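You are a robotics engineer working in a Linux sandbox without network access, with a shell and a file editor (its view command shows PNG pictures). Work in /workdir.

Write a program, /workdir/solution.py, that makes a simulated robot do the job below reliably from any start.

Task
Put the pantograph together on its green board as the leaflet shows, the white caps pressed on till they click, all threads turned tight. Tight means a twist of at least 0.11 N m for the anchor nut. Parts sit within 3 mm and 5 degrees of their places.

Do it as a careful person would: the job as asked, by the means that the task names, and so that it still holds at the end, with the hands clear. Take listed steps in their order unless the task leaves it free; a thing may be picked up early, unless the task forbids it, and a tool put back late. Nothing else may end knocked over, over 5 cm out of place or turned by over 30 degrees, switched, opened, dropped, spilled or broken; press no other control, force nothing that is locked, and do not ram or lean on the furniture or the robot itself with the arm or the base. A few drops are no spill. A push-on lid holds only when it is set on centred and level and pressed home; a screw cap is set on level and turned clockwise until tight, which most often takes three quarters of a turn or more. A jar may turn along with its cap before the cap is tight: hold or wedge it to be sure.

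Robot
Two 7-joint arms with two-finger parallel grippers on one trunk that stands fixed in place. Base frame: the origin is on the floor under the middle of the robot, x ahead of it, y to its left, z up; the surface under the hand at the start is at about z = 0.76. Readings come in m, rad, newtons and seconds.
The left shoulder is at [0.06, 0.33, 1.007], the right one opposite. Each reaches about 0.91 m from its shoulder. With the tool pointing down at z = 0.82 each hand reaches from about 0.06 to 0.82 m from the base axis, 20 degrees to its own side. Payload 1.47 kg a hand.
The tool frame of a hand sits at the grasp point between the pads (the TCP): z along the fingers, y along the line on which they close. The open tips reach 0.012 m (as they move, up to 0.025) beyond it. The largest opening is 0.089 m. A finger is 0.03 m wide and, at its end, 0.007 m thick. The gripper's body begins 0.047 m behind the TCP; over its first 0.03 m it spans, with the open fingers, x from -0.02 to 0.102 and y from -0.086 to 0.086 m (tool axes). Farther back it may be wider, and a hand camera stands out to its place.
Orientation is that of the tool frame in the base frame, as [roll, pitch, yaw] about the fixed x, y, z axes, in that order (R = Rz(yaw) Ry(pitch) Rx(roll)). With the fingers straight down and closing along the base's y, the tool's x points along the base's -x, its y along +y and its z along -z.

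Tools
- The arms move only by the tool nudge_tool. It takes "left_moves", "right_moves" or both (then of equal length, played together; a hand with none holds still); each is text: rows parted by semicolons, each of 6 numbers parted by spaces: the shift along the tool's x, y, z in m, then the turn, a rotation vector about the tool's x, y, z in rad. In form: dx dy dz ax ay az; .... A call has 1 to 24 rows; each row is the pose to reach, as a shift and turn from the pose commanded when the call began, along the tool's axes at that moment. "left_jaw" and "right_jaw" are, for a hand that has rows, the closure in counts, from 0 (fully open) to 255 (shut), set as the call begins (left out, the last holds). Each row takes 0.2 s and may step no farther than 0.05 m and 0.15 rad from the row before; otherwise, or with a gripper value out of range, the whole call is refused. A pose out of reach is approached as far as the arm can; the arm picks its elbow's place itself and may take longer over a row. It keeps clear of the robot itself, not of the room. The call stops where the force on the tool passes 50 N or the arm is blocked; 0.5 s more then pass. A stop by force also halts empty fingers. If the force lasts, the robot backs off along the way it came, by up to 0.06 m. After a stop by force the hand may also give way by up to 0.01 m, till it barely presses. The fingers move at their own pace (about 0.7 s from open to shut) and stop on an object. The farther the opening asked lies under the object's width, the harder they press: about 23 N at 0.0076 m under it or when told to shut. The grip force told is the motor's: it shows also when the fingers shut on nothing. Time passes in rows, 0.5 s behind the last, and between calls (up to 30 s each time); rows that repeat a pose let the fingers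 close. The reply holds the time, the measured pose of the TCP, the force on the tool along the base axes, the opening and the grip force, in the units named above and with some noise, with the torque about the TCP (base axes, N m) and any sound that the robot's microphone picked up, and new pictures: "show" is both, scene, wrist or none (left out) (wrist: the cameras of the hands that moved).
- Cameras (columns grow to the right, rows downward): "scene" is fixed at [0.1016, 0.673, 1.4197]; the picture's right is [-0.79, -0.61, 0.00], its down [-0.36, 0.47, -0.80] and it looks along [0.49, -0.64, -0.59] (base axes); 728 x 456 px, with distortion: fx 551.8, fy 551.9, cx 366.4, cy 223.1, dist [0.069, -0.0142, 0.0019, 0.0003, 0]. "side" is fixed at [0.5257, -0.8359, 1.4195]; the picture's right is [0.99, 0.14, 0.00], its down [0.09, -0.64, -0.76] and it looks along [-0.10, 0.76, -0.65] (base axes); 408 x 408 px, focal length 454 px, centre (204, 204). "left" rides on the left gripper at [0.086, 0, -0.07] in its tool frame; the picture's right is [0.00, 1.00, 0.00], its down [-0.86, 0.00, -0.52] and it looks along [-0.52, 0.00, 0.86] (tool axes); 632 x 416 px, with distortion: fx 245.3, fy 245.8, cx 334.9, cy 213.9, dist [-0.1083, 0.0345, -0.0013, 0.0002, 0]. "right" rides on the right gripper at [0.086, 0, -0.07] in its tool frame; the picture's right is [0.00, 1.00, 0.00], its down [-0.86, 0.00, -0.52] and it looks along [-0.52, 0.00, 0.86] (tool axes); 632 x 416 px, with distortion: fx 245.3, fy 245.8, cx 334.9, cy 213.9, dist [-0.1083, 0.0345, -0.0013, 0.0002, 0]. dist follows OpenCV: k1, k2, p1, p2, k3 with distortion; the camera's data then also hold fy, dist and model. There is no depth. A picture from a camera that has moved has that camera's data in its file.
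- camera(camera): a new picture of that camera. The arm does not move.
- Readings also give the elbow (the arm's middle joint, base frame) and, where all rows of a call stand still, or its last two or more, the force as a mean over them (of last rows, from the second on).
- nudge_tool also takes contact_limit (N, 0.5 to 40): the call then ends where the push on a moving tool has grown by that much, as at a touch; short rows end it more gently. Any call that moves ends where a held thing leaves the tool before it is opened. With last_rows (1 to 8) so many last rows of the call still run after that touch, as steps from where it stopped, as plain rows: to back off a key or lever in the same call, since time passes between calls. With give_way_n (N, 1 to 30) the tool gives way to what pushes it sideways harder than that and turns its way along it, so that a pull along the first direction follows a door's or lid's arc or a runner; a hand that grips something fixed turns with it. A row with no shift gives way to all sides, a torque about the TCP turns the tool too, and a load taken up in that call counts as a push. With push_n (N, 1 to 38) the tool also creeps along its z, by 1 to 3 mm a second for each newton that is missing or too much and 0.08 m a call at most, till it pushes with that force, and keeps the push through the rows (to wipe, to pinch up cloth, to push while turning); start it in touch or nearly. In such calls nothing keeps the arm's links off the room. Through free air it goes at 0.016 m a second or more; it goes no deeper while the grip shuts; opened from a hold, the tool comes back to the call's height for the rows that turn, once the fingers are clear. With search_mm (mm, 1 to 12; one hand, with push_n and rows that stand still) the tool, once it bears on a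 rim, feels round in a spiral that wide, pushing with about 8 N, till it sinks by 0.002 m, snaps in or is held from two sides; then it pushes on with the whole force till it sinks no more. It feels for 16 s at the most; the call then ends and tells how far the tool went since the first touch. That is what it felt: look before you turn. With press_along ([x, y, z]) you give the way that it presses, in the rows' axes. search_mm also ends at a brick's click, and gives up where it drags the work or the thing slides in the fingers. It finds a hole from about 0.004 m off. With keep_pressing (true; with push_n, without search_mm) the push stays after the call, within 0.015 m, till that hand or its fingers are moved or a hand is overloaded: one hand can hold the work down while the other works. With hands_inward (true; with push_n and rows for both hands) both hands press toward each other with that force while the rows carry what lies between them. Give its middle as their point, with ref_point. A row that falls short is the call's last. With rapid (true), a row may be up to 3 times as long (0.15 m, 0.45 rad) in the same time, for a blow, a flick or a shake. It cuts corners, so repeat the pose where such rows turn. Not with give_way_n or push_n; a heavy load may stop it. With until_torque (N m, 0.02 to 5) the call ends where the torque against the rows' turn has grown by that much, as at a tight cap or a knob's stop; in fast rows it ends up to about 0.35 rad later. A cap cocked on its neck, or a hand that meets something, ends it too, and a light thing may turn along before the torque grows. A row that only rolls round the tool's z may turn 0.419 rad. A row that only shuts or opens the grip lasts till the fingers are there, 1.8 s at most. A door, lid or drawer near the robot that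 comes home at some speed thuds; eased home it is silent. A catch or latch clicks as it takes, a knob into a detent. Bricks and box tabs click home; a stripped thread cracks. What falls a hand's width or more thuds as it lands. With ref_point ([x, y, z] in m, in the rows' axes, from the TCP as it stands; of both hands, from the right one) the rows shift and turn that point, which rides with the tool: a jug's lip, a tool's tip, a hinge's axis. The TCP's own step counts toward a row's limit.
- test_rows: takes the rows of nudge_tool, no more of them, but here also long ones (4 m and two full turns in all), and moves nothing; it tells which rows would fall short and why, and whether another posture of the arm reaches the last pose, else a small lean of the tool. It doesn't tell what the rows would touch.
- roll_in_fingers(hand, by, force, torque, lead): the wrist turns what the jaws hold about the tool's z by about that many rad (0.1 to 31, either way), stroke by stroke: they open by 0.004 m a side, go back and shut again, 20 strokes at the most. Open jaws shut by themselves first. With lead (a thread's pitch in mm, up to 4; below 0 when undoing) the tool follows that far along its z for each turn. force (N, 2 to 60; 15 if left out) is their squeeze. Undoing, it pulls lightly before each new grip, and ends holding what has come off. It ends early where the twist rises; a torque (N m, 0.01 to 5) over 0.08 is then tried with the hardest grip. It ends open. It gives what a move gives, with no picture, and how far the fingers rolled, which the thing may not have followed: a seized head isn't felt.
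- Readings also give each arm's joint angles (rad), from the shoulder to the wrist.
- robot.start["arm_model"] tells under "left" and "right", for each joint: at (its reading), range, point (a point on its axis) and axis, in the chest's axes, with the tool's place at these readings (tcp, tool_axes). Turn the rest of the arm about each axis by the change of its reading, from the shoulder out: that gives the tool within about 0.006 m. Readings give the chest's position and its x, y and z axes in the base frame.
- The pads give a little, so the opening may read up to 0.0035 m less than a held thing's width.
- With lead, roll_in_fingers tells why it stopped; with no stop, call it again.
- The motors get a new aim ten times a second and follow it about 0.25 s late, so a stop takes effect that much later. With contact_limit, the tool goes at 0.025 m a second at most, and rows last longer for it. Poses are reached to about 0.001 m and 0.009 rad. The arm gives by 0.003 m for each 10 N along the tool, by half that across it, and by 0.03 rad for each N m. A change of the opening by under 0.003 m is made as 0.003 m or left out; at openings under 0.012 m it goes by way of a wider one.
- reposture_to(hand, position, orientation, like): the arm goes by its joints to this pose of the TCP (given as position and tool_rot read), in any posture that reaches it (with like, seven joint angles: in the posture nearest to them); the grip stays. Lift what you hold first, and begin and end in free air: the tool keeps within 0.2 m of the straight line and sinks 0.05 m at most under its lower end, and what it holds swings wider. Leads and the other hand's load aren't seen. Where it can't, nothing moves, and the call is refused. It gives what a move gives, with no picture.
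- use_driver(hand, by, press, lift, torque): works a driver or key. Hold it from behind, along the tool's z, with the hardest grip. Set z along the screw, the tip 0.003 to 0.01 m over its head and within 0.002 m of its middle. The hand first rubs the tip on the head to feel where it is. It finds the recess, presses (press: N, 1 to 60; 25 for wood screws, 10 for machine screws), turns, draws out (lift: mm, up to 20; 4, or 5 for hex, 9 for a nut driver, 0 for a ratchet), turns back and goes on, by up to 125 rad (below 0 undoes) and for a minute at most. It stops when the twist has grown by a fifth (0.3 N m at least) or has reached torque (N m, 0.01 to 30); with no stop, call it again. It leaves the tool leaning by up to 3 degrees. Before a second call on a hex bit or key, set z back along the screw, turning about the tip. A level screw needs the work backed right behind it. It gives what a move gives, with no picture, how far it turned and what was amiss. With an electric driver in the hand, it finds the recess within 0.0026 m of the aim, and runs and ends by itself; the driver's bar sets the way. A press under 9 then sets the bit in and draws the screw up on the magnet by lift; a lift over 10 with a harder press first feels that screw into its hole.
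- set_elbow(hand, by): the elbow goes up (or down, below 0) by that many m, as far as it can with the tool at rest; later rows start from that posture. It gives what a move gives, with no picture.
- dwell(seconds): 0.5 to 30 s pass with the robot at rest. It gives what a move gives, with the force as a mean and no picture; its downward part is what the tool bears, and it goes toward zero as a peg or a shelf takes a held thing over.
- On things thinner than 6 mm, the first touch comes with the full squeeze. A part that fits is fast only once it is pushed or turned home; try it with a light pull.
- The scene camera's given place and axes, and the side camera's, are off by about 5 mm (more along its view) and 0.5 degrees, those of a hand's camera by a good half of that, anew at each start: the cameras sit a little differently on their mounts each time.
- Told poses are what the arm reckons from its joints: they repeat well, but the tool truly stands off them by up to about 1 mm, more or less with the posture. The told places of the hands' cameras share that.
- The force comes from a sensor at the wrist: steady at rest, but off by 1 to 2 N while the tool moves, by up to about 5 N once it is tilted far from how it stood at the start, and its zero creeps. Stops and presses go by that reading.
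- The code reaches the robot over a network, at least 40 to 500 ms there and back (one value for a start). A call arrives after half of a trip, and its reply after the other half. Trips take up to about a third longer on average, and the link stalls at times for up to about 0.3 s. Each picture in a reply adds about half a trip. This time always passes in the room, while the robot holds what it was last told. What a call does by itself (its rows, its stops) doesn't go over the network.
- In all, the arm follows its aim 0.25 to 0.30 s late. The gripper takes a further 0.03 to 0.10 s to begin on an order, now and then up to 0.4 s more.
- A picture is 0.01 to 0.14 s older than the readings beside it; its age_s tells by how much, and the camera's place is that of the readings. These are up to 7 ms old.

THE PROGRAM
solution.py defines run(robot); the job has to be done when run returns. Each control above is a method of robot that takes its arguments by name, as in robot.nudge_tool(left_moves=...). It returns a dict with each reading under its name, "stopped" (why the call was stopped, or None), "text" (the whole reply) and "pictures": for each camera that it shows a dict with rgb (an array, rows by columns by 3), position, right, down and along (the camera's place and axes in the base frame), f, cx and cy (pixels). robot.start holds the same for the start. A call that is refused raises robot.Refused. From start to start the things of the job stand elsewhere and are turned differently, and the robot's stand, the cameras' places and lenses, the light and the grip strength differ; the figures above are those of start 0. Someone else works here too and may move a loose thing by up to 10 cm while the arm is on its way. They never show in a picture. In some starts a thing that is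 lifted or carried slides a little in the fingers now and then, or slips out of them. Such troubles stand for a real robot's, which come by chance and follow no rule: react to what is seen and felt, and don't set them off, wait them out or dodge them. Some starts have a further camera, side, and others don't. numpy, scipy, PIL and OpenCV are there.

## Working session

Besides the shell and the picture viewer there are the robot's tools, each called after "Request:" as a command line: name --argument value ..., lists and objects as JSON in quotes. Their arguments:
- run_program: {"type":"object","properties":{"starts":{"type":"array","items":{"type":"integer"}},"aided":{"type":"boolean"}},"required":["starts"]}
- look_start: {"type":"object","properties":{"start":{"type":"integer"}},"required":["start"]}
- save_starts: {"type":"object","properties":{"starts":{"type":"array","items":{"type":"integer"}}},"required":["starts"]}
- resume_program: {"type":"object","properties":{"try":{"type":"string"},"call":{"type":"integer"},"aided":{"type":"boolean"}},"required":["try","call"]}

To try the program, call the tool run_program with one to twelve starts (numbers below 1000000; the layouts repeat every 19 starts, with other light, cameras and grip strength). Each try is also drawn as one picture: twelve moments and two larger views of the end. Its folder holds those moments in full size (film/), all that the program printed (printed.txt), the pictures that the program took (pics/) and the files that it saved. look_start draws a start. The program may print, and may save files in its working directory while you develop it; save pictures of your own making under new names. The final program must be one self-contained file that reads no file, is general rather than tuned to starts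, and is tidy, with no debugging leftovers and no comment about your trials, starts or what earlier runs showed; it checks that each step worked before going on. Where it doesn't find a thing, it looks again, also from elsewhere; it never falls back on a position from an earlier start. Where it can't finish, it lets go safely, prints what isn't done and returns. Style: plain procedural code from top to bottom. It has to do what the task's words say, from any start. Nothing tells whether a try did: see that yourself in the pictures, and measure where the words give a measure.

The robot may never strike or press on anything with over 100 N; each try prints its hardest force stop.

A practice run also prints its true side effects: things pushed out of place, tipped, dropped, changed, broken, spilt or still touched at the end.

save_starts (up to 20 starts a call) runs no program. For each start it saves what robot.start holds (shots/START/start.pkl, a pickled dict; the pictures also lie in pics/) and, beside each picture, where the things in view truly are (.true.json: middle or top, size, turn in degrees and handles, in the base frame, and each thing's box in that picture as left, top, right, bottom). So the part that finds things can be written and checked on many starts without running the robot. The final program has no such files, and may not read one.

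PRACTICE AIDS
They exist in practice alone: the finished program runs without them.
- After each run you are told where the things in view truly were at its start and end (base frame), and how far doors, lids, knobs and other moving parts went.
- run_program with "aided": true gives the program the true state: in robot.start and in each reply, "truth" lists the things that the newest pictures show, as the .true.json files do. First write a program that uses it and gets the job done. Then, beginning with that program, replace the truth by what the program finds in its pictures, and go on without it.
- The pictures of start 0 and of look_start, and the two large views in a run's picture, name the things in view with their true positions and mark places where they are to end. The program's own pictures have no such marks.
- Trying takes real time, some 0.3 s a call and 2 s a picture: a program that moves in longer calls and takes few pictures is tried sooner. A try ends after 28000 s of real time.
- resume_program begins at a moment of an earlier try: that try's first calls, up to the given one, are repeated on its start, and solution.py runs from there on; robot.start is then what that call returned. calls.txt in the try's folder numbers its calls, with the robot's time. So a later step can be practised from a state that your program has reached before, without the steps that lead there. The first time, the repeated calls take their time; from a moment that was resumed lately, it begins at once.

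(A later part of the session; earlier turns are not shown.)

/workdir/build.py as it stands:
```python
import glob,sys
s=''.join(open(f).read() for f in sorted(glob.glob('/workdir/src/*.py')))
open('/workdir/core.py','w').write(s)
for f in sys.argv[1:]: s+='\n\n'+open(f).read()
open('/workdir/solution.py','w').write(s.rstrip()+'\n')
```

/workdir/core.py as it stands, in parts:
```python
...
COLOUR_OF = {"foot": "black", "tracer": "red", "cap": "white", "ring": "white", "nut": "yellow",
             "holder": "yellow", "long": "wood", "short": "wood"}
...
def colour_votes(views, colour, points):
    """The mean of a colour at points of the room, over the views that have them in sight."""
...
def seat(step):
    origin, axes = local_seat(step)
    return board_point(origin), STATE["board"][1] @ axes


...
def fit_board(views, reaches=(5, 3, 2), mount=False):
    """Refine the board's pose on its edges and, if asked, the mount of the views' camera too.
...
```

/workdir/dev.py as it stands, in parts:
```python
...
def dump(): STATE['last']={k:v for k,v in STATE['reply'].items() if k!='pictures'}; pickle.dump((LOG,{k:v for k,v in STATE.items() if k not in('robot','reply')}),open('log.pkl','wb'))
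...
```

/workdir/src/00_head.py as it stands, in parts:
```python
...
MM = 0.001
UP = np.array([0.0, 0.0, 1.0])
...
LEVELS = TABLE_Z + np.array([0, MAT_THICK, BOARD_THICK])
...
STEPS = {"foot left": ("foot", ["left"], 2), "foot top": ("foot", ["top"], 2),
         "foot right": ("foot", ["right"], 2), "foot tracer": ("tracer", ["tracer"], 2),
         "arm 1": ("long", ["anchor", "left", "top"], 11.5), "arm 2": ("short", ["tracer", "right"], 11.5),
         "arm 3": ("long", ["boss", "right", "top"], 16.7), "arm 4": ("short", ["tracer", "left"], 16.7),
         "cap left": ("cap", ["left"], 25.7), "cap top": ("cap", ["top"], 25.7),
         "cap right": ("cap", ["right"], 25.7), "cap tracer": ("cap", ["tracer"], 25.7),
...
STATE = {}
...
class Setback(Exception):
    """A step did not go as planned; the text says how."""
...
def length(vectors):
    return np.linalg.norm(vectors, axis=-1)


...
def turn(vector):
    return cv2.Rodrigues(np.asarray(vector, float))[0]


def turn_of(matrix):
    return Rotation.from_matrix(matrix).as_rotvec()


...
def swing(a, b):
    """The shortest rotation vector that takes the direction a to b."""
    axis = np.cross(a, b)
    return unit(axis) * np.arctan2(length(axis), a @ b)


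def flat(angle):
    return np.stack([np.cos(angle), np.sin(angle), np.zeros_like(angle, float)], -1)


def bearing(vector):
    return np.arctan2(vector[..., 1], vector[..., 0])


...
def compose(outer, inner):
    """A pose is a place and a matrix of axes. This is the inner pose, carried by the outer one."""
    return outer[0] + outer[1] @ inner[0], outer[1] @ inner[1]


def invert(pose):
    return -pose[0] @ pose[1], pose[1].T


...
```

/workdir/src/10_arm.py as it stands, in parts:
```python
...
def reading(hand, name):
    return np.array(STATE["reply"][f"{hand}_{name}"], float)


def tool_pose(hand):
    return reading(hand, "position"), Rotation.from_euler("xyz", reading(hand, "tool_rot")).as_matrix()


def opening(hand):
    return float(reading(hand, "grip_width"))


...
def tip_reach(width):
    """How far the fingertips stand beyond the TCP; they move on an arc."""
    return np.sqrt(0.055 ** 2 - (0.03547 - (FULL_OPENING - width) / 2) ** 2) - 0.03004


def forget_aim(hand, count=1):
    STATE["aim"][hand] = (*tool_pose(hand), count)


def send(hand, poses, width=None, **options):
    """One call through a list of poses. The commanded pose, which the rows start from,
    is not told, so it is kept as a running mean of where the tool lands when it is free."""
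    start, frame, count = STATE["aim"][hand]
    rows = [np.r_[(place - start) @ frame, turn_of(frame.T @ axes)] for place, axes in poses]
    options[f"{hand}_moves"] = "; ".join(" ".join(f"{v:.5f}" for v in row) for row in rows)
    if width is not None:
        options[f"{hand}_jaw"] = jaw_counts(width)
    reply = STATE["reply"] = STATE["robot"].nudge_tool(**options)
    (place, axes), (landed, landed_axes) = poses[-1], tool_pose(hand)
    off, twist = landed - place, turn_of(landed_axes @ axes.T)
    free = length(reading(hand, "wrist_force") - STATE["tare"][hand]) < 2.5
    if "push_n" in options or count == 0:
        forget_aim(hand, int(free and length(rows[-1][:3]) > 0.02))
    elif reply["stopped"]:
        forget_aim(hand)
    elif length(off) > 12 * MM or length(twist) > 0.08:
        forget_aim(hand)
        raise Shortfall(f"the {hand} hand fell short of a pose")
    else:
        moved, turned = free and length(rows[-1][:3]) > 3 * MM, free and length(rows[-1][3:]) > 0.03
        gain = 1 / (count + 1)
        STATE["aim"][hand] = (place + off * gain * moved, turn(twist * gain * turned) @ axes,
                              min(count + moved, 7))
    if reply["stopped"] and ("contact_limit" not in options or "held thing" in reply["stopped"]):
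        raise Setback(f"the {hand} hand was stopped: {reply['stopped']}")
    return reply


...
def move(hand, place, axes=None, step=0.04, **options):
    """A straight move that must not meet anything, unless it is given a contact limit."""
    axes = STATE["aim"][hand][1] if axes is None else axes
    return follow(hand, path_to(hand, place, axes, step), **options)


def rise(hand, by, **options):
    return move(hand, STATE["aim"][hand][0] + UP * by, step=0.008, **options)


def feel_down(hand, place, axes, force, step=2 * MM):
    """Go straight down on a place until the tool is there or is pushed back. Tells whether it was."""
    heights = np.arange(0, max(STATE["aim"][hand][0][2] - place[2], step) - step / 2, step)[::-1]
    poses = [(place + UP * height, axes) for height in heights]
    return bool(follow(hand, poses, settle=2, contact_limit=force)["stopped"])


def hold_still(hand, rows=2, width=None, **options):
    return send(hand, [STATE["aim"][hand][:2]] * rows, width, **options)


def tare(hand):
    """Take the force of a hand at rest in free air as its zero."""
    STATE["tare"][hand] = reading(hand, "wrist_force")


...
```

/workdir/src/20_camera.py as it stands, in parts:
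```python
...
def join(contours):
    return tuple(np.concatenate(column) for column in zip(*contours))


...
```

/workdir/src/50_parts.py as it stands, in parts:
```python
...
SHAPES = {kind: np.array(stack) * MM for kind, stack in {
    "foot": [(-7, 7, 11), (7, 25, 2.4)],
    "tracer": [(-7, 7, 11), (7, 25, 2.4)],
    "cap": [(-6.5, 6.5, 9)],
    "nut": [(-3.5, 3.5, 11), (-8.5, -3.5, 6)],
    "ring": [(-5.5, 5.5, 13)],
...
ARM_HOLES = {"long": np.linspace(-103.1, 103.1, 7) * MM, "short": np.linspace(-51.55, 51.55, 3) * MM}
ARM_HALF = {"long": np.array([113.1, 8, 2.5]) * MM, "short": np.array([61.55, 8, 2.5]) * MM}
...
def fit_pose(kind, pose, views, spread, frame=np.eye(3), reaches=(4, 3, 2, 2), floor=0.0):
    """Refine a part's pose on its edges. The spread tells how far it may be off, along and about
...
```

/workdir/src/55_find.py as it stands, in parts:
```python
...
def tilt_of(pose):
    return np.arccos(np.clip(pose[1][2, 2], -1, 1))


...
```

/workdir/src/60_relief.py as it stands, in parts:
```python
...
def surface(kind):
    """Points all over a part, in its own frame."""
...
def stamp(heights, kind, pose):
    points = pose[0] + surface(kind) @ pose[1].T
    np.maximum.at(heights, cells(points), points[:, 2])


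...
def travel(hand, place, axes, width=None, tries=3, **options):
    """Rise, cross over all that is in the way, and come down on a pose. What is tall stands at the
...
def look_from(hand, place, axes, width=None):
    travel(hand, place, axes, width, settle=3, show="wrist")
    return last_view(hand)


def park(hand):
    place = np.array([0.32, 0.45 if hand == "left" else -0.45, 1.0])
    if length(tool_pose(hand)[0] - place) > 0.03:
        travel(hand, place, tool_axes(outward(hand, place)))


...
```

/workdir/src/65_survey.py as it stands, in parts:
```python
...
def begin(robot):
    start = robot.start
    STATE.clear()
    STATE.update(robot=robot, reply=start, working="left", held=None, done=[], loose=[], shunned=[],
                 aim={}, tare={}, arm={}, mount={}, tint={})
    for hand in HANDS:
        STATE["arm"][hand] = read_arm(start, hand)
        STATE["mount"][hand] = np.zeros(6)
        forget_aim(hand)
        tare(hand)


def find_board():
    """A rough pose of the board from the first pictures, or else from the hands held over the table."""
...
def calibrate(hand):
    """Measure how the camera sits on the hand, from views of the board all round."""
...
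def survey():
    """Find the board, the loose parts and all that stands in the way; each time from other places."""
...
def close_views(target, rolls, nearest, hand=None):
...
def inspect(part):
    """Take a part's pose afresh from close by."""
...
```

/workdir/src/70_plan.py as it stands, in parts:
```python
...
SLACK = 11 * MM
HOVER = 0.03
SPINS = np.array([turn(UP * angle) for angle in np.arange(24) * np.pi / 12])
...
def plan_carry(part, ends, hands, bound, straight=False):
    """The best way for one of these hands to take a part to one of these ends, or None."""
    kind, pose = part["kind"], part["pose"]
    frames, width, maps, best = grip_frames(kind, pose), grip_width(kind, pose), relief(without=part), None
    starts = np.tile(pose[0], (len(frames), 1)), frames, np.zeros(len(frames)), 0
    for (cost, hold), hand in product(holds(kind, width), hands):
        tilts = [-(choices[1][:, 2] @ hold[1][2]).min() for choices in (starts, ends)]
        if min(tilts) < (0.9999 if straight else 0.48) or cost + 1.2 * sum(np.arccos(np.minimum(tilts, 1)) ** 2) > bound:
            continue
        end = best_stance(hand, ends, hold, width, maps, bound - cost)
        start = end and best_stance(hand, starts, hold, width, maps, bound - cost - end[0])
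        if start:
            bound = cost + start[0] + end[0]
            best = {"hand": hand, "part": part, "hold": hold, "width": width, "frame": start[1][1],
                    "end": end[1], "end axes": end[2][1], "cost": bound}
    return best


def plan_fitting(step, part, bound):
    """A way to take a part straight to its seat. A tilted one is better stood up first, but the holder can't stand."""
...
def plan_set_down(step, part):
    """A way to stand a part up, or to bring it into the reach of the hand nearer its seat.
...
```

```bash
cd /workdir && cat > src/80_handle.py <<'E'
# ---------------------------------------------------------------- handling a part

# How far above its seat a part is clear of what it goes on, and how far above it is safely on.
LEAD = {"foot": 9, "tracer": 9, "long": 22, "short": 22, "cap": 12, "nut": 15, "holder": 21, "ring": 19}
ENGAGED = {"foot": 3.2, "tracer": 3.2, "long": 3, "short": 3, "cap": 4, "nut": 7.5, "holder": 3, "ring": 5}
# Where to try next if a part doesn't go on: towards the camera, where sight is least sure, and sideways.
NUDGES = np.array([(0, 0), (0, 0), (1.3, 0), (-1.3, 0), (0, 1.2), (0, -1.2), (2.6, 0), (-2.6, 0)]) * MM
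NUT_TORQUE = 0.18
NUT_PITCH_MM = 0.8


def tool_of(view):
    return view["tool"], view["tool_axes"]


def pick(plan):
    """Take a part as planned, after a last look, and note how it sits between the fingers."""
    hand, part, width = plan["hand"], plan["part"], plan["width"]
    kind, pose = part["kind"], part["pose"]
    place, axes = compose((pose[0], plan["frame"]), invert(plan["hold"]))
    view = look_from(hand, place + UP * HOVER, axes, width + SLACK)
    tare(hand)
    spread = np.array([3 * MM, 3 * MM, 0.3 * MM, 0.002, 0.002, 0.05])
    seen, edges = fit_pose(kind, pose, [view], spread, reaches=(5, 4, 3, 2))
    note('hover', kind, (seen[0] - pose[0]) * 1000, edges)  #D
    if edges < 0.35 or length(seen[0] - pose[0]) > 4 * MM:
        raise Setback(f"a {kind} has moved")
    frame = turn(UP * turn_of(seen[1] @ pose[1].T)[2]) @ plan["frame"]
    place, axes = compose((seen[0], frame), invert(plan["hold"]))
    if feel_down(hand, place, axes, 5, step=5 * MM) and tool_pose(hand)[0][2] > place[2] + 1.5 * MM:
        STATE["shunned"].append((hand, place, axes))
        raise Setback(f"something is in the way beside a {kind}")
    hold_still(hand, 6, width=0, show="wrist")
    if abs(opening(hand) - width + MM) > 3.5 * MM:
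        STATE["shunned"].append((hand, place, axes))
        hold_still(hand, 3, width + SLACK)
        raise Setback(f"the fingers did not close on a {kind}")
    view = last_view(hand)
    held, edges = fit_pose(kind, seen, [view], spread * [1, 1, 0.5, 1, 1, 1])
    grip = compose(invert(tool_of(view)), held)
    note('gripped', kind, (grip[0] - plan["hold"][0]) * 1000, edges, opening(hand) * 1000, reading(hand, "gripper_force"))  #D
    STATE["loose"] = [other for other in STATE["loose"] if other is not part]
    STATE["held"] = {"kind": kind, "width": width, "grip": grip, "taken at": (place, axes)}
    if kind in ARM_HALF:
        stamp(STATE["table"], kind, (pose[0] - UP * 5 * MM, pose[1]))
    rise(hand, HOVER)


def check_grip(view):
    """Follow a part that has slid in the fingers."""
    held = STATE["held"]
    kind, grip = held["kind"], held["grip"]
    spread = [3 * MM, MM, MM, 0.005, 0.03, 0.02] if kind in ARM_HALF else [1.5 * MM, 0.3 * MM, MM, 0.002, 0.03, 0.002]
    pose, edges = fit_pose(kind, compose(tool_of(view), grip), [view], spread, view["tool_axes"], (5, 4, 3, 2))
    now = compose(invert(tool_of(view)), pose)
    note('   in hand', (now[0] - grip[0]) * 1000, turn_of(now[1] @ grip[1].T) * 1000, edges)  #D
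    if edges > 0.35 and (kind in ARM_HALF or length(now[0] - grip[0]) > 0.6 * MM):
        held["grip"] = now


def release(hand):
    hold_still(hand, 4, STATE["held"]["width"] + SLACK)
    STATE["held"] = None
    rise(hand, 0.03)


def put_down(hand, place, axes):
    """Lower what is held until it touches, let go, and tell where it was left."""
    travel(hand, place + UP * HOVER, axes, settle=2)
    tare(hand)
    move(hand, place + UP * 0.012, step=6 * MM, contact_limit=5)
    feel_down(hand, place - UP * 2 * MM, axes, 3)
    pose = compose(tool_pose(hand), STATE["held"]["grip"])
    release(hand)
    return pose


def over_seat(step, axes):
    """The tool's pose, with axes near these, that puts the held part on its seat."""
    (origin, frame), grip = seat(step), STATE["held"]["grip"]
    if STEPS[step][0] in ARM_HALF:
        axes = frame * np.sign((frame.T @ axes @ grip[1]).diagonal()) @ grip[1].T
    else:
        axes = turn(swing(axes @ grip[1][:, 2], UP)) @ axes
    return origin - axes @ grip[0], axes


def refit_board(views, reaches):
    before = STATE["board"]
    share, doubt = fit_board(views, reaches)
    note('   board', share, doubt * 1000, (STATE["board"][0] - before[0]) * 1000, turn_of(STATE["board"][1] @ before[1].T) * 1000)  #D
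    if share < 0.45 or length(STATE["board"][0] - before[0]) > 6 * MM:
        STATE["board"] = before
        raise Setback("the board has moved")


def put_on(step, plan):
    """Bring the held part over its seat by sight, and lower it until it is felt to be on."""
    hand, kind, axes = plan["hand"], STEPS[step][0], plan["end tool"][1]
    lead, engaged = UP * LEAD[kind] * MM, ENGAGED[kind] * MM + plan["drop"]
    place, axes = over_seat(step, axes)
    first = look_from(hand, place + lead + UP * 0.03, axes)
    refit_board([first], (8, 5, 3, 2))
    check_grip(first)
    for nudge in NUDGES:
        place, axes = over_seat(step, axes)
        move(hand, place + lead + UP * 2 * MM, axes, step=0.01, settle=3, show="wrist")
        tare(hand)
        view = last_view(hand)
        refit_board([first, view], (4, 3, 2))
        check_grip(view)
        place, axes = over_seat(step, axes)
        place = place + nudge @ [np.cross(axes[:, 1], -UP), axes[:, 1]]
        feel_down(hand, place - UP * 2 * MM, axes, 3)
        note('   touch', (tool_pose(hand)[0] - place) * 1000, reading(hand, "wrist_force") - STATE["tare"][hand])  #D
        if tool_pose(hand)[0][2] > place[2] + min(engaged, 2 * MM + plan["drop"]):
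            hold_still(hand, 10, push_n=3.5, give_way_n=1, press_along=list(-axes[2]))
            note('   eased', (tool_pose(hand)[0] - place) * 1000, reading(hand, "wrist_force") - STATE["tare"][hand])  #D
        if tool_pose(hand)[0][2] < place[2] + engaged:
            return
        rise(hand, place[2] + lead[2] + 8 * MM - tool_pose(hand)[0][2])
    raise Setback(f"the {kind} would not go on")


def press(hand, force):
    """Press down where the hand is, and tell whether a click was heard."""
    clicks, (place, axes) = STATE["clicks"], tool_pose(hand)
    feel_down(hand, place - UP * 0.018, axes, force, step=MM)
    note('   pressed', force, (tool_pose(hand)[0] - place) * 1000, STATE["clicks"] - clicks)  #D
    return STATE["clicks"] > clicks


def tighten(hand):
    """Turn the nut between the fingers until the twist has twice running risen to the torque."""
    STATE["held"], firm = None, 0
    for _ in range(9):
        reply = STATE["robot"].roll_in_fingers(hand=hand, by=12, lead=NUT_PITCH_MM, torque=NUT_TORQUE)
        STATE["reply"] = reply
        forget_aim(hand)
        note('   rolled', reply["stopped"], [l for l in reply["text"].split("\n") if l.startswith(("fingers", "strokes", "heard"))], tool_pose(hand)[0] * 1000, reading(hand, "joint angles")[6])  #D
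        firm = firm + 1 if "twist" in (reply["stopped"] or "") else 0
        if firm == 2:
            break
    rise(hand, 0.03)
    return firm == 2


def fit_part(step, plan):
    """Take a part to its seat and fasten it. Tells whether it is fast."""
    hand, kind, clicks = plan["hand"], STEPS[step][0], STATE["clicks"]
    pick(plan)
    put_on(step, plan)
    if kind == "nut":
        return tighten(hand)
    fast = kind != "cap" or STATE["clicks"] > clicks or press(hand, 20)
    release(hand)
    return fast


def fasten(step, plan, middle):
    """Press home a cap, or tighten a nut, that is on its pin already. Tells whether it is fast."""
    hand, axes = plan["hand"], plan["end tool"][1]
    if STEPS[step][0] == "nut":
        place = middle - axes @ plan["hold"][0]
        travel(hand, place + UP * HOVER, axes, plan["width"] + SLACK, settle=2)
        return not feel_down(hand, place, axes, 5, step=5 * MM) and tighten(hand)
    corner = [-0.012 * np.clip(axes[2, 0] / 0.08, -1, 1), 0, tip_reach(0)]
    place = middle + UP * SHAPES["cap"][0][1] - axes @ corner
    travel(hand, place + UP * 0.025, axes, 0, settle=3)
    touched = feel_down(hand, place - UP * 3 * MM, axes, 3)
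    fast = touched and (press(hand, 26) or bool(STATE["reply"]["stopped"]))
    rise(hand, 0.03)
    return fast


def look_at_seat(step, hand):
    """Where this step's part is, if it is on its spot, and whether it is right down on its seat."""
    kind = STEPS[step][0]
    STATE["done"].append(step)
    try:
        views = close_views(seat(step)[0], (-1.0, 0, 1.0), 0.15 if kind in ARM_HALF else 0.11, hand)
        refit_board(views, (5, 3, 2))
    finally:
        STATE["done"].pop()
    origin, frame = seat(step)
    floor = max(LEVELS[2], origin[2] - 8.5 * MM)
    fits = [fit_pose(kind, (origin + UP * lift * MM, frame), views, [2 * MM] * 3 + [0.05] * 3, floor=floor)
            for lift in (0, 4)]
    pose, edges = max(fits, key=lambda fit: fit[1])
    ends = np.array([[-1, 0, 0], [1, 0, 0]]) * (ARM_HOLES[kind][-1] if kind in ARM_HALF else 0)
    miss = pose[0] + ends @ pose[1].T - origin - ends @ frame.T
    colour = colour_votes(views, COLOUR_OF[kind], pose[0] + surface(kind)[::9] * 0.6 @ pose[1].T).mean()
    note('check', step, miss * 1000, np.degrees(tilt_of(pose)), edges, colour)  #D
    if edges < 0.45 or colour < 0.4 or length(miss[:, :2]).max() > 2.8 * MM:
        return None, False
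    return pose[0], np.abs(miss[:, 2]).max() < 2 * MM and (kind in ARM_HALF or tilt_of(pose) < 0.09)


def recover():
    """After a setback, put back what is still held and get the hand into free air."""
    hand, held = STATE["working"], STATE["held"]
    forget_aim(hand)
    if held and opening(hand) > 3 * MM:
        put_down(hand, *held["taken at"])
    STATE["held"] = None
    rise(hand, max(0.85 - tool_pose(hand)[0][2], 0))


E
cat > src/90_run.py <<'E'
# ---------------------------------------------------------------- the job

def next_part(kind):
    """The surest loose part of a kind, looked at from close by."""
    if not any(part["kind"] == kind for part in STATE["loose"]):
        survey()
    parts = [part for part in STATE["loose"] if part["kind"] == kind]
    if not parts:
        raise Setback(f"no {kind} is in sight")
    part = max(parts, key=lambda part: part["score"])
    inspect(part)
    return part


def carry_out(step):
    """Do one step of the leaflet, starting afresh after a setback. Tells whether it is done."""
    kind, fitting, fast, upset = STEPS[step][0], None, False, False
    for _ in range(16):
        try:
            if upset:
                recover()
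                survey()
                upset = False
            if fitting:
                middle, seated = look_at_seat(step, fitting["hand"])
                if seated and (fast or kind not in ("cap", "nut")):
                    return True
                if middle is not None and kind in ("cap", "nut"):
                    fast = fasten(step, fitting, middle)
                    continue
                if fast:
                    survey()
                fitting, fast = None, False
            part = next_part(kind)
            plan = plan_fitting(step, part, 4)
            if plan:
                note('PLAN', step, plan["hand"], plan["cost"], plan["hold"][0] * 1000, np.degrees(np.arcsin(plan["end tool"][1][2, 0])), np.degrees(bearing(plan["end tool"][1][:, 0])), plan["drop"] * 1000, STATE["reply"]["time_s"])  #D
                fitting = plan
                fast = fit_part(step, plan)
                continue
            plan = plan_set_down(step, part)
            if not plan:
                part["score"] -= 1
                print(f"{step}: there is no way to take the {kind} as it lies")
                continue
            note('SET DOWN', step, plan["hand"], plan["cost"], plan["hold"][0] * 1000, np.degrees(np.arcsin(plan["end tool"][1][2, 0])), plan["end"][0], np.degrees(tilt_of(plan["end"])), plan["drop"] * 1000)  #D
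            pick(plan)
            pose = put_down(plan["hand"], *compose(plan["end"], invert(plan["hold"])))
            STATE["loose"].append({"kind": kind, "pose": pose, "score": 9})
        except (Setback, STATE["robot"].Refused) as setback:
            print(f"{step}: {setback}")
            upset = True
    return False


def run(robot):
    begin(robot)
    try:
        find_board()
        for hand in ("right", "left"):
            calibrate(hand)
        for step in STEPS:
            if not carry_out(step):
                break
            STATE["done"].append(step)
    except (Setback, robot.Refused) as setback:
        print(setback)
    for action in (recover, lambda: park(STATE["working"])):
        try:
            action()
        except (Setback, robot.Refused) as setback:
            print(setback)
    left = [step for step in STEPS if step not in STATE["done"]]
    print(f"Not done: {', '.join(left)}." if left else "The pantograph is put together.")
E
cat > dev2.py <<'E'
import pickle,time
np.set_printoptions(precision=3,suppress=True,linewidth=200)
LOG=[];RAW=[]
def fmt(x):
    if isinstance(x,(float,np.floating)): return '%.2f'%x
    if isinstance(x,np.ndarray): return str(np.round(x,3 if np.abs(x).max()<1.2 and x.size==3 and abs(x.flat[2]-0.78)<0.05 else 1).tolist()).replace(', ',' ')
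    if isinstance(x,list): return '['+' '.join(map(fmt,x))+']'
    return str(x)
def note(*a): print(' '.join(map(fmt,a)),'#%d'%len(RAW))
def keep(tag,x): LOG.append((tag,len(RAW),x))
_last_view=last_view
def last_view(hand):
    v=_last_view(hand)
    p=dict(STATE['reply']['pictures'][hand]); p['rgb']=cv2.imencode('.png',p['rgb'])[1]
    RAW.append(dict(hand=hand,width=v['width'],picture=p,truth=STATE['reply'].get('truth'),t=STATE['reply']['time_s'],board=STATE.get('board'),done=list(STATE['done']),held=STATE['held'] and dict(STATE['held'])))
    return v
_run=run
def run(robot):
    t=time.process_time()
    try: _run(robot)
    finally:
        print('cpu',round(time.process_time()-t),'sim',STATE['reply']['time_s'],'pictures',len(RAW))
        pickle.dump((LOG,RAW,{k:v for k,v in STATE.items() if k not in('robot','reply')}),open('log.pkl','wb'))
E
python3 - <<'E'
def rep(p,a,b):
    s=open(p).read(); assert a in s,(p,a); open(p,'w').write(s.replace(a,b))
rep('src/70_plan.py','HOVER = 0.03','HOVER = 0.04')
rep('src/70_plan.py','''"end": end[1], "end axes": end[2][1], "cost": bound}''','''"end": end[1], "end tool": end[2], "drop": compose(end[2], hold)[0][2] - end[1][0][2], "cost": bound}''')
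rep('src/10_arm.py','''    (place, axes), (landed''','''    STATE["clicks"] += "snap" in reply["text"] or "click" in reply["text"]
    (place, axes), (landed''')
rep('src/65_survey.py','shunned=[],\n','shunned=[], clicks=0,\n')
E
python3 build.py dev2.py; python3 -c "import solution"; df -h /workdir | tail -1; du -sh runs
```

```text
/dev/vda        252G  3.2G   78G   4% /
1.6G	runs
```

Request:
run_program --starts '[25]'

```text
start 25: the program ran to its end; ended at 1524 s after 336 calls; force stops 0; side effects: none; picture: runs/025_start25/film.png
truly, at the start (base frame, m): setting board middle [0.534, 0.022, 0.778], turned -94.0 degrees; pivot foot middle [0.566, -0.225, 0.782], turned -91.0 degrees; pivot foot middle [0.445, -0.207, 0.782], turned 34.0 degrees; pivot foot middle [0.622, -0.366, 0.782], turned -74.0 degrees; tracer foot middle [0.466, -0.323, 0.782], turned -130.0 degrees; long arm middle [0.511, 0.405, 0.776], turned 0.0 degrees; long arm middle [0.51, 0.355, 0.776], turned 0.0 degrees; short arm middle [0.51, 0.305, 0.776], turned 0.0 degrees; short arm middle [0.51, 0.255, 0.776], turned 0.0 degrees; lead holder middle [0.584, -0.342, 0.773], turned -24.0 degrees; ring weight middle [0.396, -0.315, 0.771], turned 80.0 degrees; pivot cap middle [0.526, -0.252, 0.772], turned 113.0 degrees; pivot cap middle [0.392, -0.237, 0.772], turned 55.0 degrees; pivot cap middle [0.671, -0.253, 0.766], turned 169.0 degrees; pivot cap middle [0.565, -0.175, 0.772], turned 28.0 degrees; anchor nut middle [0.494, -0.207, 0.772], turned -172.0 degrees
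truly, at the end (base frame, m): setting board middle [0.534, 0.022, 0.778], turned -94.0 degrees; pivot foot middle [0.541, 0.089, 0.785], turned -56.0 degrees; pivot foot middle [0.619, 0.016, 0.785], turned 158.0 degrees; pivot foot middle [0.541, -0.1, 0.788], turned 25.0 degrees; tracer foot middle [0.466, -0.323, 0.782], turned -130.0 degrees; long arm middle [0.511, 0.405, 0.776], turned 0.0 degrees; long arm middle [0.51, 0.355, 0.776], turned 0.0 degrees; short arm middle [0.51, 0.305, 0.776], turned 0.0 degrees; short arm middle [0.51, 0.255, 0.776], turned 0.0 degrees; lead holder middle [0.584, -0.342, 0.773], turned -24.0 degrees; ring weight middle [0.396, -0.315, 0.771], turned 80.0 degrees; pivot cap middle [0.526, -0.252, 0.772], turned 113.0 degrees; pivot cap middle [0.392, -0.237, 0.772], turned 55.0 degrees; pivot cap middle [0.671, -0.253, 0.766], turned 169.0 degrees; pivot cap middle [0.565, -0.175, 0.772], turned 28.0 degrees; anchor nut middle [0.494, -0.207, 0.772], turned -172.0 degrees
oot [-0.0 0.3 0.4] 0.46 21.70 27.8 #142
inspect foot 0.88 [0.54 -0.1 0.779] 1.14 [0.13 0.11 0.13] #145
   level -0.16 #145
SET DOWN foot top right 0.18 [0.0 0.0 19.4] 0.00 [0.54 -0.1 0.779] 0.00 0.00 #145
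hover foot [-0.5 0.0 -0.2] 0.68 #146
gripped foot [-0.185 0.265 0.765] 0.46 21.70 28.2 #147
inspect foot 0.92 [0.54 -0.099 0.78] 1.14 [0.13 0.11 0.13] #150
   level -0.51 #150
SET DOWN foot top right 0.18 [0.0 0.0 19.4] 0.00 [0.54 -0.1 0.779] 0.00 0.00 #150
hover foot [-0.6 -0.1 -0.1] 0.68 #151
gripped foot [0.8 0.3 0.5] 0.41 22.00 28.3 #152
inspect foot 0.86 [0.54 -0.099 0.779] 1.78 [0.13 0.11 0.13] #155
   level -0.06 #155
SET DOWN foot top right 0.18 [0.0 0.0 19.4] 0.00 [0.54 -0.1 0.779] 0.00 0.00 #155
hover foot [-0.5 -0.0 -0.1] 0.70 #156
gripped foot [0.2 0.1 0.3] 0.46 22.00 28.3 #157
inspect foot 0.89 [0.541 -0.099 0.78] 1.71 [0.13 0.11 0.13] #160
   level -0.29 #160
SET DOWN foot top right 0.18 [0.0 0.0 19.4] 0.00 [0.54 -0.1 0.779] 0.00 0.00 #160
hover foot [-0.8 -0.2 -0.1] 0.66 #161
gripped foot [0.8 -0.0 1.1] 0.42 21.70 27.9 #162
inspect foot 0.85 [0.541 -0.099 0.779] 1.32 [0.13 0.11 0.13] #165
   level -0.27 #165
SET DOWN foot top right 0.18 [0.0 0.0 19.4] 0.00 [0.54 -0.1 0.779] 0.00 0.00 #165
hover foot [-0.6 -0.1 -0.2] 0.70 #166
gripped foot [-0.3 0.2 0.5] 0.46 21.70 27.7 #167
inspect foot 0.86 [0.54 -0.099 0.779] 1.43 [0.13 0.11 0.13] #170
   level -0.17 #170
SET DOWN foot top right 0.18 [0.0 0.0 19.4] 0.00 [0.54 -0.1 0.779] 0.00 0.00 #170
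hover foot [-0.6 -0.0 -0.2] 0.69 #171
gripped foot [0.5 0.3 0.4] 0.44 22.00 27.8 #172
inspect foot 0.86 [0.541 -0.099 0.779] 1.89 [0.13 0.11 0.13] #175
   level 0.14 #175
SET DOWN foot top right 0.18 [0.0 0.0 19.4] 0.00 [0.54 -0.1 0.779] 0.00 0.00 #175
hover foot [-0.3 0.0 -0.2] 0.72 #176
gripped foot [-0.304 0.023 0.826] 0.47 21.70 27.7 #177
inspect foot 0.88 [0.54 -0.099 0.78] 2.35 [0.13 0.11 0.13] #180
   level -0.09 #180
SET DOWN foot top right 0.18 [0.0 0.0 19.4] 0.00 [0.54 -0.1 0.779] 0.00 0.00 #180
hover foot [-0.6 -0.2 -0.1] 0.67 #181
gripped foot [-0.535 0.321 0.785] 0.46 21.70 28.0 #182
inspect foot 0.89 [0.541 -0.1 0.78] 1.78 [0.13 0.11 0.13] #185
   level -0.27 #185
SET DOWN foot top right 0.18 [0.0 0.0 19.4] 0.00 [0.54 -0.1 0.779] 0.00 0.00 #185
hover foot [-0.2 -0.1 -0.1] 0.68 #186
gripped foot [-0.1 0.0 0.5] 0.44 22.00 27.7 #187
Not done: foot top, foot right, foot tracer, arm 1, arm 2, arm 3, arm 4, cap left, cap top, cap right, cap tracer, nut, holder, ring.
cpu 659 sim 1523.4 pictures 187
```

```bash
cd /workdir; ls; wc -l src/*; cat build.py; cat dev2.py; cat src/00_head.py src/10_arm.py
```

```text
ba.py
ba1.py
ba2.py
ba_cam.pkl
ba_tool.pkl
build.py
col.pkl
core.py
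dev.py
dev2.py
ds.py
geo.py
hold.pkl
holdp.pkl
k1.pkl
k2.pkl
kin.py
leaf.py
lib0.py
off.py
old_40_setup.py
out.txt
pics
pr.sh
runs
sheet.py
shots
show.py
solution.py
src
start0
t.py
t2.py
t3.py
t4.py
v
vw.py
x.py
x2.py
x3.py
x4.py
  136 src/00_head.py
  173 src/10_arm.py
  144 src/20_camera.py
   43 src/25_colour.py
  132 src/30_board.py
  119 src/50_parts.py
  191 src/55_find.py
  171 src/60_relief.py
  155 src/65_survey.py
  163 src/70_plan.py
  208 src/80_handle.py
   74 src/90_run.py
 1709 total
import glob,sys
s=''.join(open(f).read() for f in sorted(glob.glob('/workdir/src/*.py')))
open('/workdir/core.py','w').write(s)
for f in sys.argv[1:]: s+='\n\n'+open(f).read()
open('/workdir/solution.py','w').write(s.rstrip()+'\n')
import pickle,time
np.set_printoptions(precision=3,suppress=True,linewidth=200)
LOG=[];RAW=[]
def fmt(x):
    if isinstance(x,(float,np.floating)): return '%.2f'%x
    if isinstance(x,np.ndarray): return str(np.round(x,3 if np.abs(x).max()<1.2 and x.size==3 and abs(x.flat[2]-0.78)<0.05 else 1).tolist()).replace(', ',' ')
    if isinstance(x,list): return '['+' '.join(map(fmt,x))+']'
    return str(x)
def note(*a): print(' '.join(map(fmt,a)),'#%d'%len(RAW))
def keep(tag,x): LOG.append((tag,len(RAW),x))
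_last_view=last_view
def last_view(hand):
    v=_last_view(hand)
    p=dict(STATE['reply']['pictures'][hand]); p['rgb']=cv2.imencode('.png',p['rgb'])[1]
    RAW.append(dict(hand=hand,width=v['width'],picture=p,truth=STATE['reply'].get('truth'),t=STATE['reply']['time_s'],board=STATE.get('board'),done=list(STATE['done']),held=STATE['held'] and dict(STATE['held'])))
    return v
_run=run
def run(robot):
    t=time.process_time()
    try: _run(robot)
    finally:
        print('cpu',round(time.process_time()-t),'sim',STATE['reply']['time_s'],'pictures',len(RAW))
        pickle.dump((LOG,RAW,{k:v for k,v in STATE.items() if k not in('robot','reply')}),open('log.pkl','wb'))
"""Put the pantograph together on its board, in the order of the leaflet.

Each hand first calibrates its camera on the board. Every part is then looked for,
stood upright if need be, carried to its place, fitted by sight and touch, and checked.
Lengths are in metres and angles in radians, in the robot's base frame.
"""
from functools import lru_cache
from itertools import product

import cv2
import numpy as np
from scipy import ndimage
from scipy.spatial.transform import Rotation

MM = 0.001
UP = np.array([0.0, 0.0, 1.0])
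HANDS = ("left", "right")
OTHER = {"left": "right", "right": "left"}

# The board, in its own frame: the origin in the middle of its top, x towards the lettering.
BOARD_HALF = np.array([110, 160]) * MM
BOARD_THICK = 12 * MM
MAT_THICK = 6 * MM
TABLE_Z = 0.76
LEVELS = TABLE_Z + np.array([0, MAT_THICK, BOARD_THICK])
SPOTS = {name: np.array([x, y, 0]) * MM for name, (x, y) in {
    "anchor": (-77, 130), "left": (3, 65), "top": (83, 0),
    "right": (3, -65), "tracer": (-77, 0), "boss": (-77, -130)}.items()}
RECESSES = ("left", "top", "right", "tracer")
RECESS_RADIUS = 11.65 * MM
RECESS_DEPTH = 5 * MM
POST_RADIUS = 11.3 * MM
ANCHOR_HEIGHT = 9.5 * MM
BOSS_HEIGHT = 14.7 * MM
POSTS = {"anchor": [(0, 9 * MM, 11 * MM), (9 * MM, 25 * MM, 2.4 * MM)], "boss": [(0, 14 * MM, 11 * MM)]}

# The leaflet's steps in order: the part, the spots it goes on, and the height of its middle.
STEPS = {"foot left": ("foot", ["left"], 2), "foot top": ("foot", ["top"], 2),
         "foot right": ("foot", ["right"], 2), "foot tracer": ("tracer", ["tracer"], 2),
         "arm 1": ("long", ["anchor", "left", "top"], 11.5), "arm 2": ("short", ["tracer", "right"], 11.5),
         "arm 3": ("long", ["boss", "right", "top"], 16.7), "arm 4": ("short", ["tracer", "left"], 16.7),
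         "cap left": ("cap", ["left"], 25.7), "cap top": ("cap", ["top"], 25.7),
         "cap right": ("cap", ["right"], 25.7), "cap tracer": ("cap", ["tracer"], 25.7),
         "nut": ("nut", ["anchor"], 22.5), "holder": ("holder", ["boss"], 27.1), "ring": ("ring", ["boss"], 40.6)}

# The hand, in the tool frame.
CAMERA_AT = np.array([0.086, 0.0, -0.07])
CAMERA_AXES = np.array([[0, 1, 0], [-0.85599, 0, -0.51699], [-0.51699, 0, 0.85599]])
FULL_OPENING = 0.0888

STATE = {}
note = keep = lambda *a: None  #D


class Setback(Exception):
    """A step did not go as planned; the text says how."""


class Shortfall(Setback):
    """A hand did not get to a pose."""


# ---------------------------------------------------------------- geometry

def unit(vectors):
    vectors = np.asarray(vectors, float)
    return vectors / (np.linalg.norm(vectors, axis=-1, keepdims=True) + 1e-12)


def length(vectors):
    return np.linalg.norm(vectors, axis=-1)


def dot(a, b):
    return (a * b).sum(-1)


def turn(vector):
    return cv2.Rodrigues(np.asarray(vector, float))[0]


def turn_of(matrix):
    return Rotation.from_matrix(matrix).as_rotvec()


def nearest_turn(matrix):
    u, _, vt = np.linalg.svd(matrix)
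    return u @ vt


def swing(a, b):
    """The shortest rotation vector that takes the direction a to b."""
    axis = np.cross(a, b)
    return unit(axis) * np.arctan2(length(axis), a @ b)


def flat(angle):
    return np.stack([np.cos(angle), np.sin(angle), np.zeros_like(angle, float)], -1)


def bearing(vector):
    return np.arctan2(vector[..., 1], vector[..., 0])


def wrap(angle):
    return (angle + np.pi) % (2 * np.pi) - np.pi


def tool_axes(heading, lean=0.0):
    """Fingers down, camera side towards the heading; a lean swings the fingers that way."""
    return turn(UP * heading) @ turn([0, -lean, 0]) @ np.diag([1.0, -1.0, -1.0])


def compose(outer, inner):
    """A pose is a place and a matrix of axes. This is the inner pose, carried by the outer one."""
    return outer[0] + outer[1] @ inner[0], outer[1] @ inner[1]


def invert(pose):
    return -pose[0] @ pose[1], pose[1].T


def box_corners(box):
    return np.array([[x, y, z] for x in box[0] for y in box[1] for z in box[2]])


def robust_step(rows, wanted, weights, prior_rows, prior_wanted, scale):
    """Reweighted least squares; also returns which equations are met, and the normal matrix."""
    step = np.zeros(rows.shape[1])
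    for _ in range(4):
        trust = weights ** 2 / (1 + ((wanted - rows @ step) * weights / scale) ** 2)
        normal = (rows.T * trust) @ rows + prior_rows.T @ prior_rows
        step = np.linalg.solve(normal, (rows.T * trust) @ wanted + prior_rows.T @ prior_wanted)
    return step, np.abs(wanted - rows @ step) * weights < 2 * scale, normal


# ---------------------------------------------------------------- the arms

def read_arm(start, hand):
    model = start["arm_model"][hand]
    chest = np.array(start["chest position"], float)
    axes = np.array(start["chest axes"], float)
    return {"at": np.array(model["at"]), "range": np.array(model["range"]),
            "points": np.array(model["point"]) @ axes + chest,
            "axes": unit(np.array(model["axis"]) @ axes),
            "tcp": np.array(model["tcp"]) @ axes + chest,
            "tool": nearest_turn((np.array(model["tool_axes"]) @ axes).T)}


def forward(hand, joints):
    """The tool's pose, and a point and the axis of each joint."""
    arm = STATE["arm"][hand]
    rotation, shift, points, axes = np.eye(3), np.zeros(3), [], []
    for point, axis, angle in zip(arm["points"], arm["axes"], joints - arm["at"]):
        points.append(rotation @ point + shift)
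        axes.append(rotation @ axis)
        step = turn(axes[-1] * angle)
        rotation, shift = step @ rotation, step @ (shift - points[-1]) + points[-1]
    return rotation @ arm["tcp"] + shift, rotation @ arm["tool"], np.array(points), np.array(axes)


def inverse(hand, place, axes, joints):
    """Joint angles near the given ones for a pose, and by how much it is missed."""
    for _ in range(25):
        tcp, tool, points, spins = forward(hand, joints)
        miss = np.r_[place - tcp, 0.3 * cv2.Rodrigues(axes @ tool.T)[0].ravel()]
        if length(miss) < 2e-4:
            break
        jacobian = np.r_[np.cross(spins, tcp - points).T, 0.3 * spins.T]
        step = jacobian.T @ np.linalg.solve(jacobian @ jacobian.T + 2e-4 * np.eye(6), miss)
        joints = joints + step * min(1.0, 0.5 / np.abs(step).max())
    return joints, length(miss)


def shoulder(hand):
    return STATE["arm"][hand]["points"][0]


def outward(hand, place):
    return bearing(place - shoulder(hand))


def posture(hand, place, axes):
    """The elbow-up joint angles for a pose, or None if the arm is not comfortable there."""
    arm = STATE["arm"][hand]
    heading = outward(hand, place - 0.25 * axes[:, 2])
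    side = arm["axes"][0][2]
    seed = np.array([side * heading, 0.4, 0, 1.6, 0, 1.1, -side * wrap(bearing(axes[:, 0]) - heading)])
    joints, miss = inverse(hand, place, axes, seed)
    joints[6] = wrap(joints[6])
    inside = np.all((joints > arm["range"][:, 0] + 0.25) & (joints < arm["range"][:, 1] - 0.25))
    return joints if miss < MM and inside and joints[3] > 0.62 and joints[5] > 0.2 else None


def reading(hand, name):
    return np.array(STATE["reply"][f"{hand}_{name}"], float)


def tool_pose(hand):
    return reading(hand, "position"), Rotation.from_euler("xyz", reading(hand, "tool_rot")).as_matrix()


def opening(hand):
    return float(reading(hand, "grip_width"))


def jaw_counts(width):
    widths = [0.0, 0.0076, 0.016, 0.0229, 0.0328, 0.0441, 0.0668, FULL_OPENING]
    return int(round(np.interp(width, widths, [255, 230, 210, 190, 160, 128, 64, 0])))


def tip_reach(width):
    """How far the fingertips stand beyond the TCP; they move on an arc."""
    return np.sqrt(0.055 ** 2 - (0.03547 - (FULL_OPENING - width) / 2) ** 2) - 0.03004


def forget_aim(hand, count=1):
    STATE["aim"][hand] = (*tool_pose(hand), count)


def send(hand, poses, width=None, **options):
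    """One call through a list of poses. The commanded pose, which the rows start from,
    is not told, so it is kept as a running mean of where the tool lands when it is free."""
    start, frame, count = STATE["aim"][hand]
    rows = [np.r_[(place - start) @ frame, turn_of(frame.T @ axes)] for place, axes in poses]
    options[f"{hand}_moves"] = "; ".join(" ".join(f"{v:.5f}" for v in row) for row in rows)
    if width is not None:
        options[f"{hand}_jaw"] = jaw_counts(width)
    reply = STATE["reply"] = STATE["robot"].nudge_tool(**options)
    STATE["clicks"] += "snap" in reply["text"] or "click" in reply["text"]
    (place, axes), (landed, landed_axes) = poses[-1], tool_pose(hand)
    off, twist = landed - place, turn_of(landed_axes @ axes.T)
    free = length(reading(hand, "wrist_force") - STATE["tare"][hand]) < 2.5
    if "push_n" in options or count == 0:
        forget_aim(hand, int(free and length(rows[-1][:3]) > 0.02))
    elif reply["stopped"]:
        forget_aim(hand)
    elif length(off) > 12 * MM or length(twist) > 0.08:
        forget_aim(hand)
        raise Shortfall(f"the {hand} hand fell short of a pose")
    else:
        moved, turned = free and length(rows[-1][:3]) > 3 * MM, free and length(rows[-1][3:]) > 0.03
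        gain = 1 / (count + 1)
        STATE["aim"][hand] = (place + off * gain * moved, turn(twist * gain * turned) @ axes,
                              min(count + moved, 7))
    if reply["stopped"] and ("contact_limit" not in options or "held thing" in reply["stopped"]):
        raise Setback(f"the {hand} hand was stopped: {reply['stopped']}")
    return reply


def path_to(hand, place, axes, step=0.04):
    """Poses on a straight line; the wrist rolls the way that keeps off its end stop."""
    start, frame, _ = STATE["aim"][hand]
    tip = swing(frame[:, 2], axes[:, 2])
    roll = turn_of((turn(tip) @ frame).T @ axes)[2]

    def between(share):
        return start + (place - start) * share, turn(tip * share) @ frame @ turn(UP * roll * share)

    if length(place - start) > 0.03 or abs(roll) > 0.2:
        joints = reading(hand, "joint angles")
        for share in np.linspace(0.2, 1, 5):
            joints = inverse(hand, *between(share), joints)[0]
        _, tool, _, spins = forward(hand, joints)
        roll += (wrap(joints[6]) - joints[6]) * np.sign(spins[6] @ tool[:, 2])
    count = int(max(length(place - start) / step, np.hypot(length(tip), roll) / 0.14)) + 1
    return [between((k + 1) / count) for k in range(count)]


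def follow(hand, poses, width=None, settle=0, **options):
    """Go through any number of poses; a picture, if asked for, is taken at the last."""
    poses = poses + poses[-1:] * settle
    while True:
        batch, poses = poses[:22], poses[22:]
        reply = send(hand, batch, width, **{k: v for k, v in options.items() if k != "show" or not poses})
        if reply["stopped"] or not poses:
            return reply


def move(hand, place, axes=None, step=0.04, **options):
    """A straight move that must not meet anything, unless it is given a contact limit."""
    axes = STATE["aim"][hand][1] if axes is None else axes
    return follow(hand, path_to(hand, place, axes, step), **options)


def rise(hand, by, **options):
    return move(hand, STATE["aim"][hand][0] + UP * by, step=0.008, **options)


def feel_down(hand, place, axes, force, step=2 * MM):
    """Go straight down on a place until the tool is there or is pushed back. Tells whether it was."""
    heights = np.arange(0, max(STATE["aim"][hand][0][2] - place[2], step) - step / 2, step)[::-1]
    poses = [(place + UP * height, axes) for height in heights]
    return bool(follow(hand, poses, settle=2, contact_limit=force)["stopped"])


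def hold_still(hand, rows=2, width=None, **options):
    return send(hand, [STATE["aim"][hand][:2]] * rows, width, **options)


def tare(hand):
    """Take the force of a hand at rest in free air as its zero."""
    STATE["tare"][hand] = reading(hand, "wrist_force")


def push_felt(hand):
    return (reading(hand, "wrist_force") - STATE["tare"][hand])[2]
```

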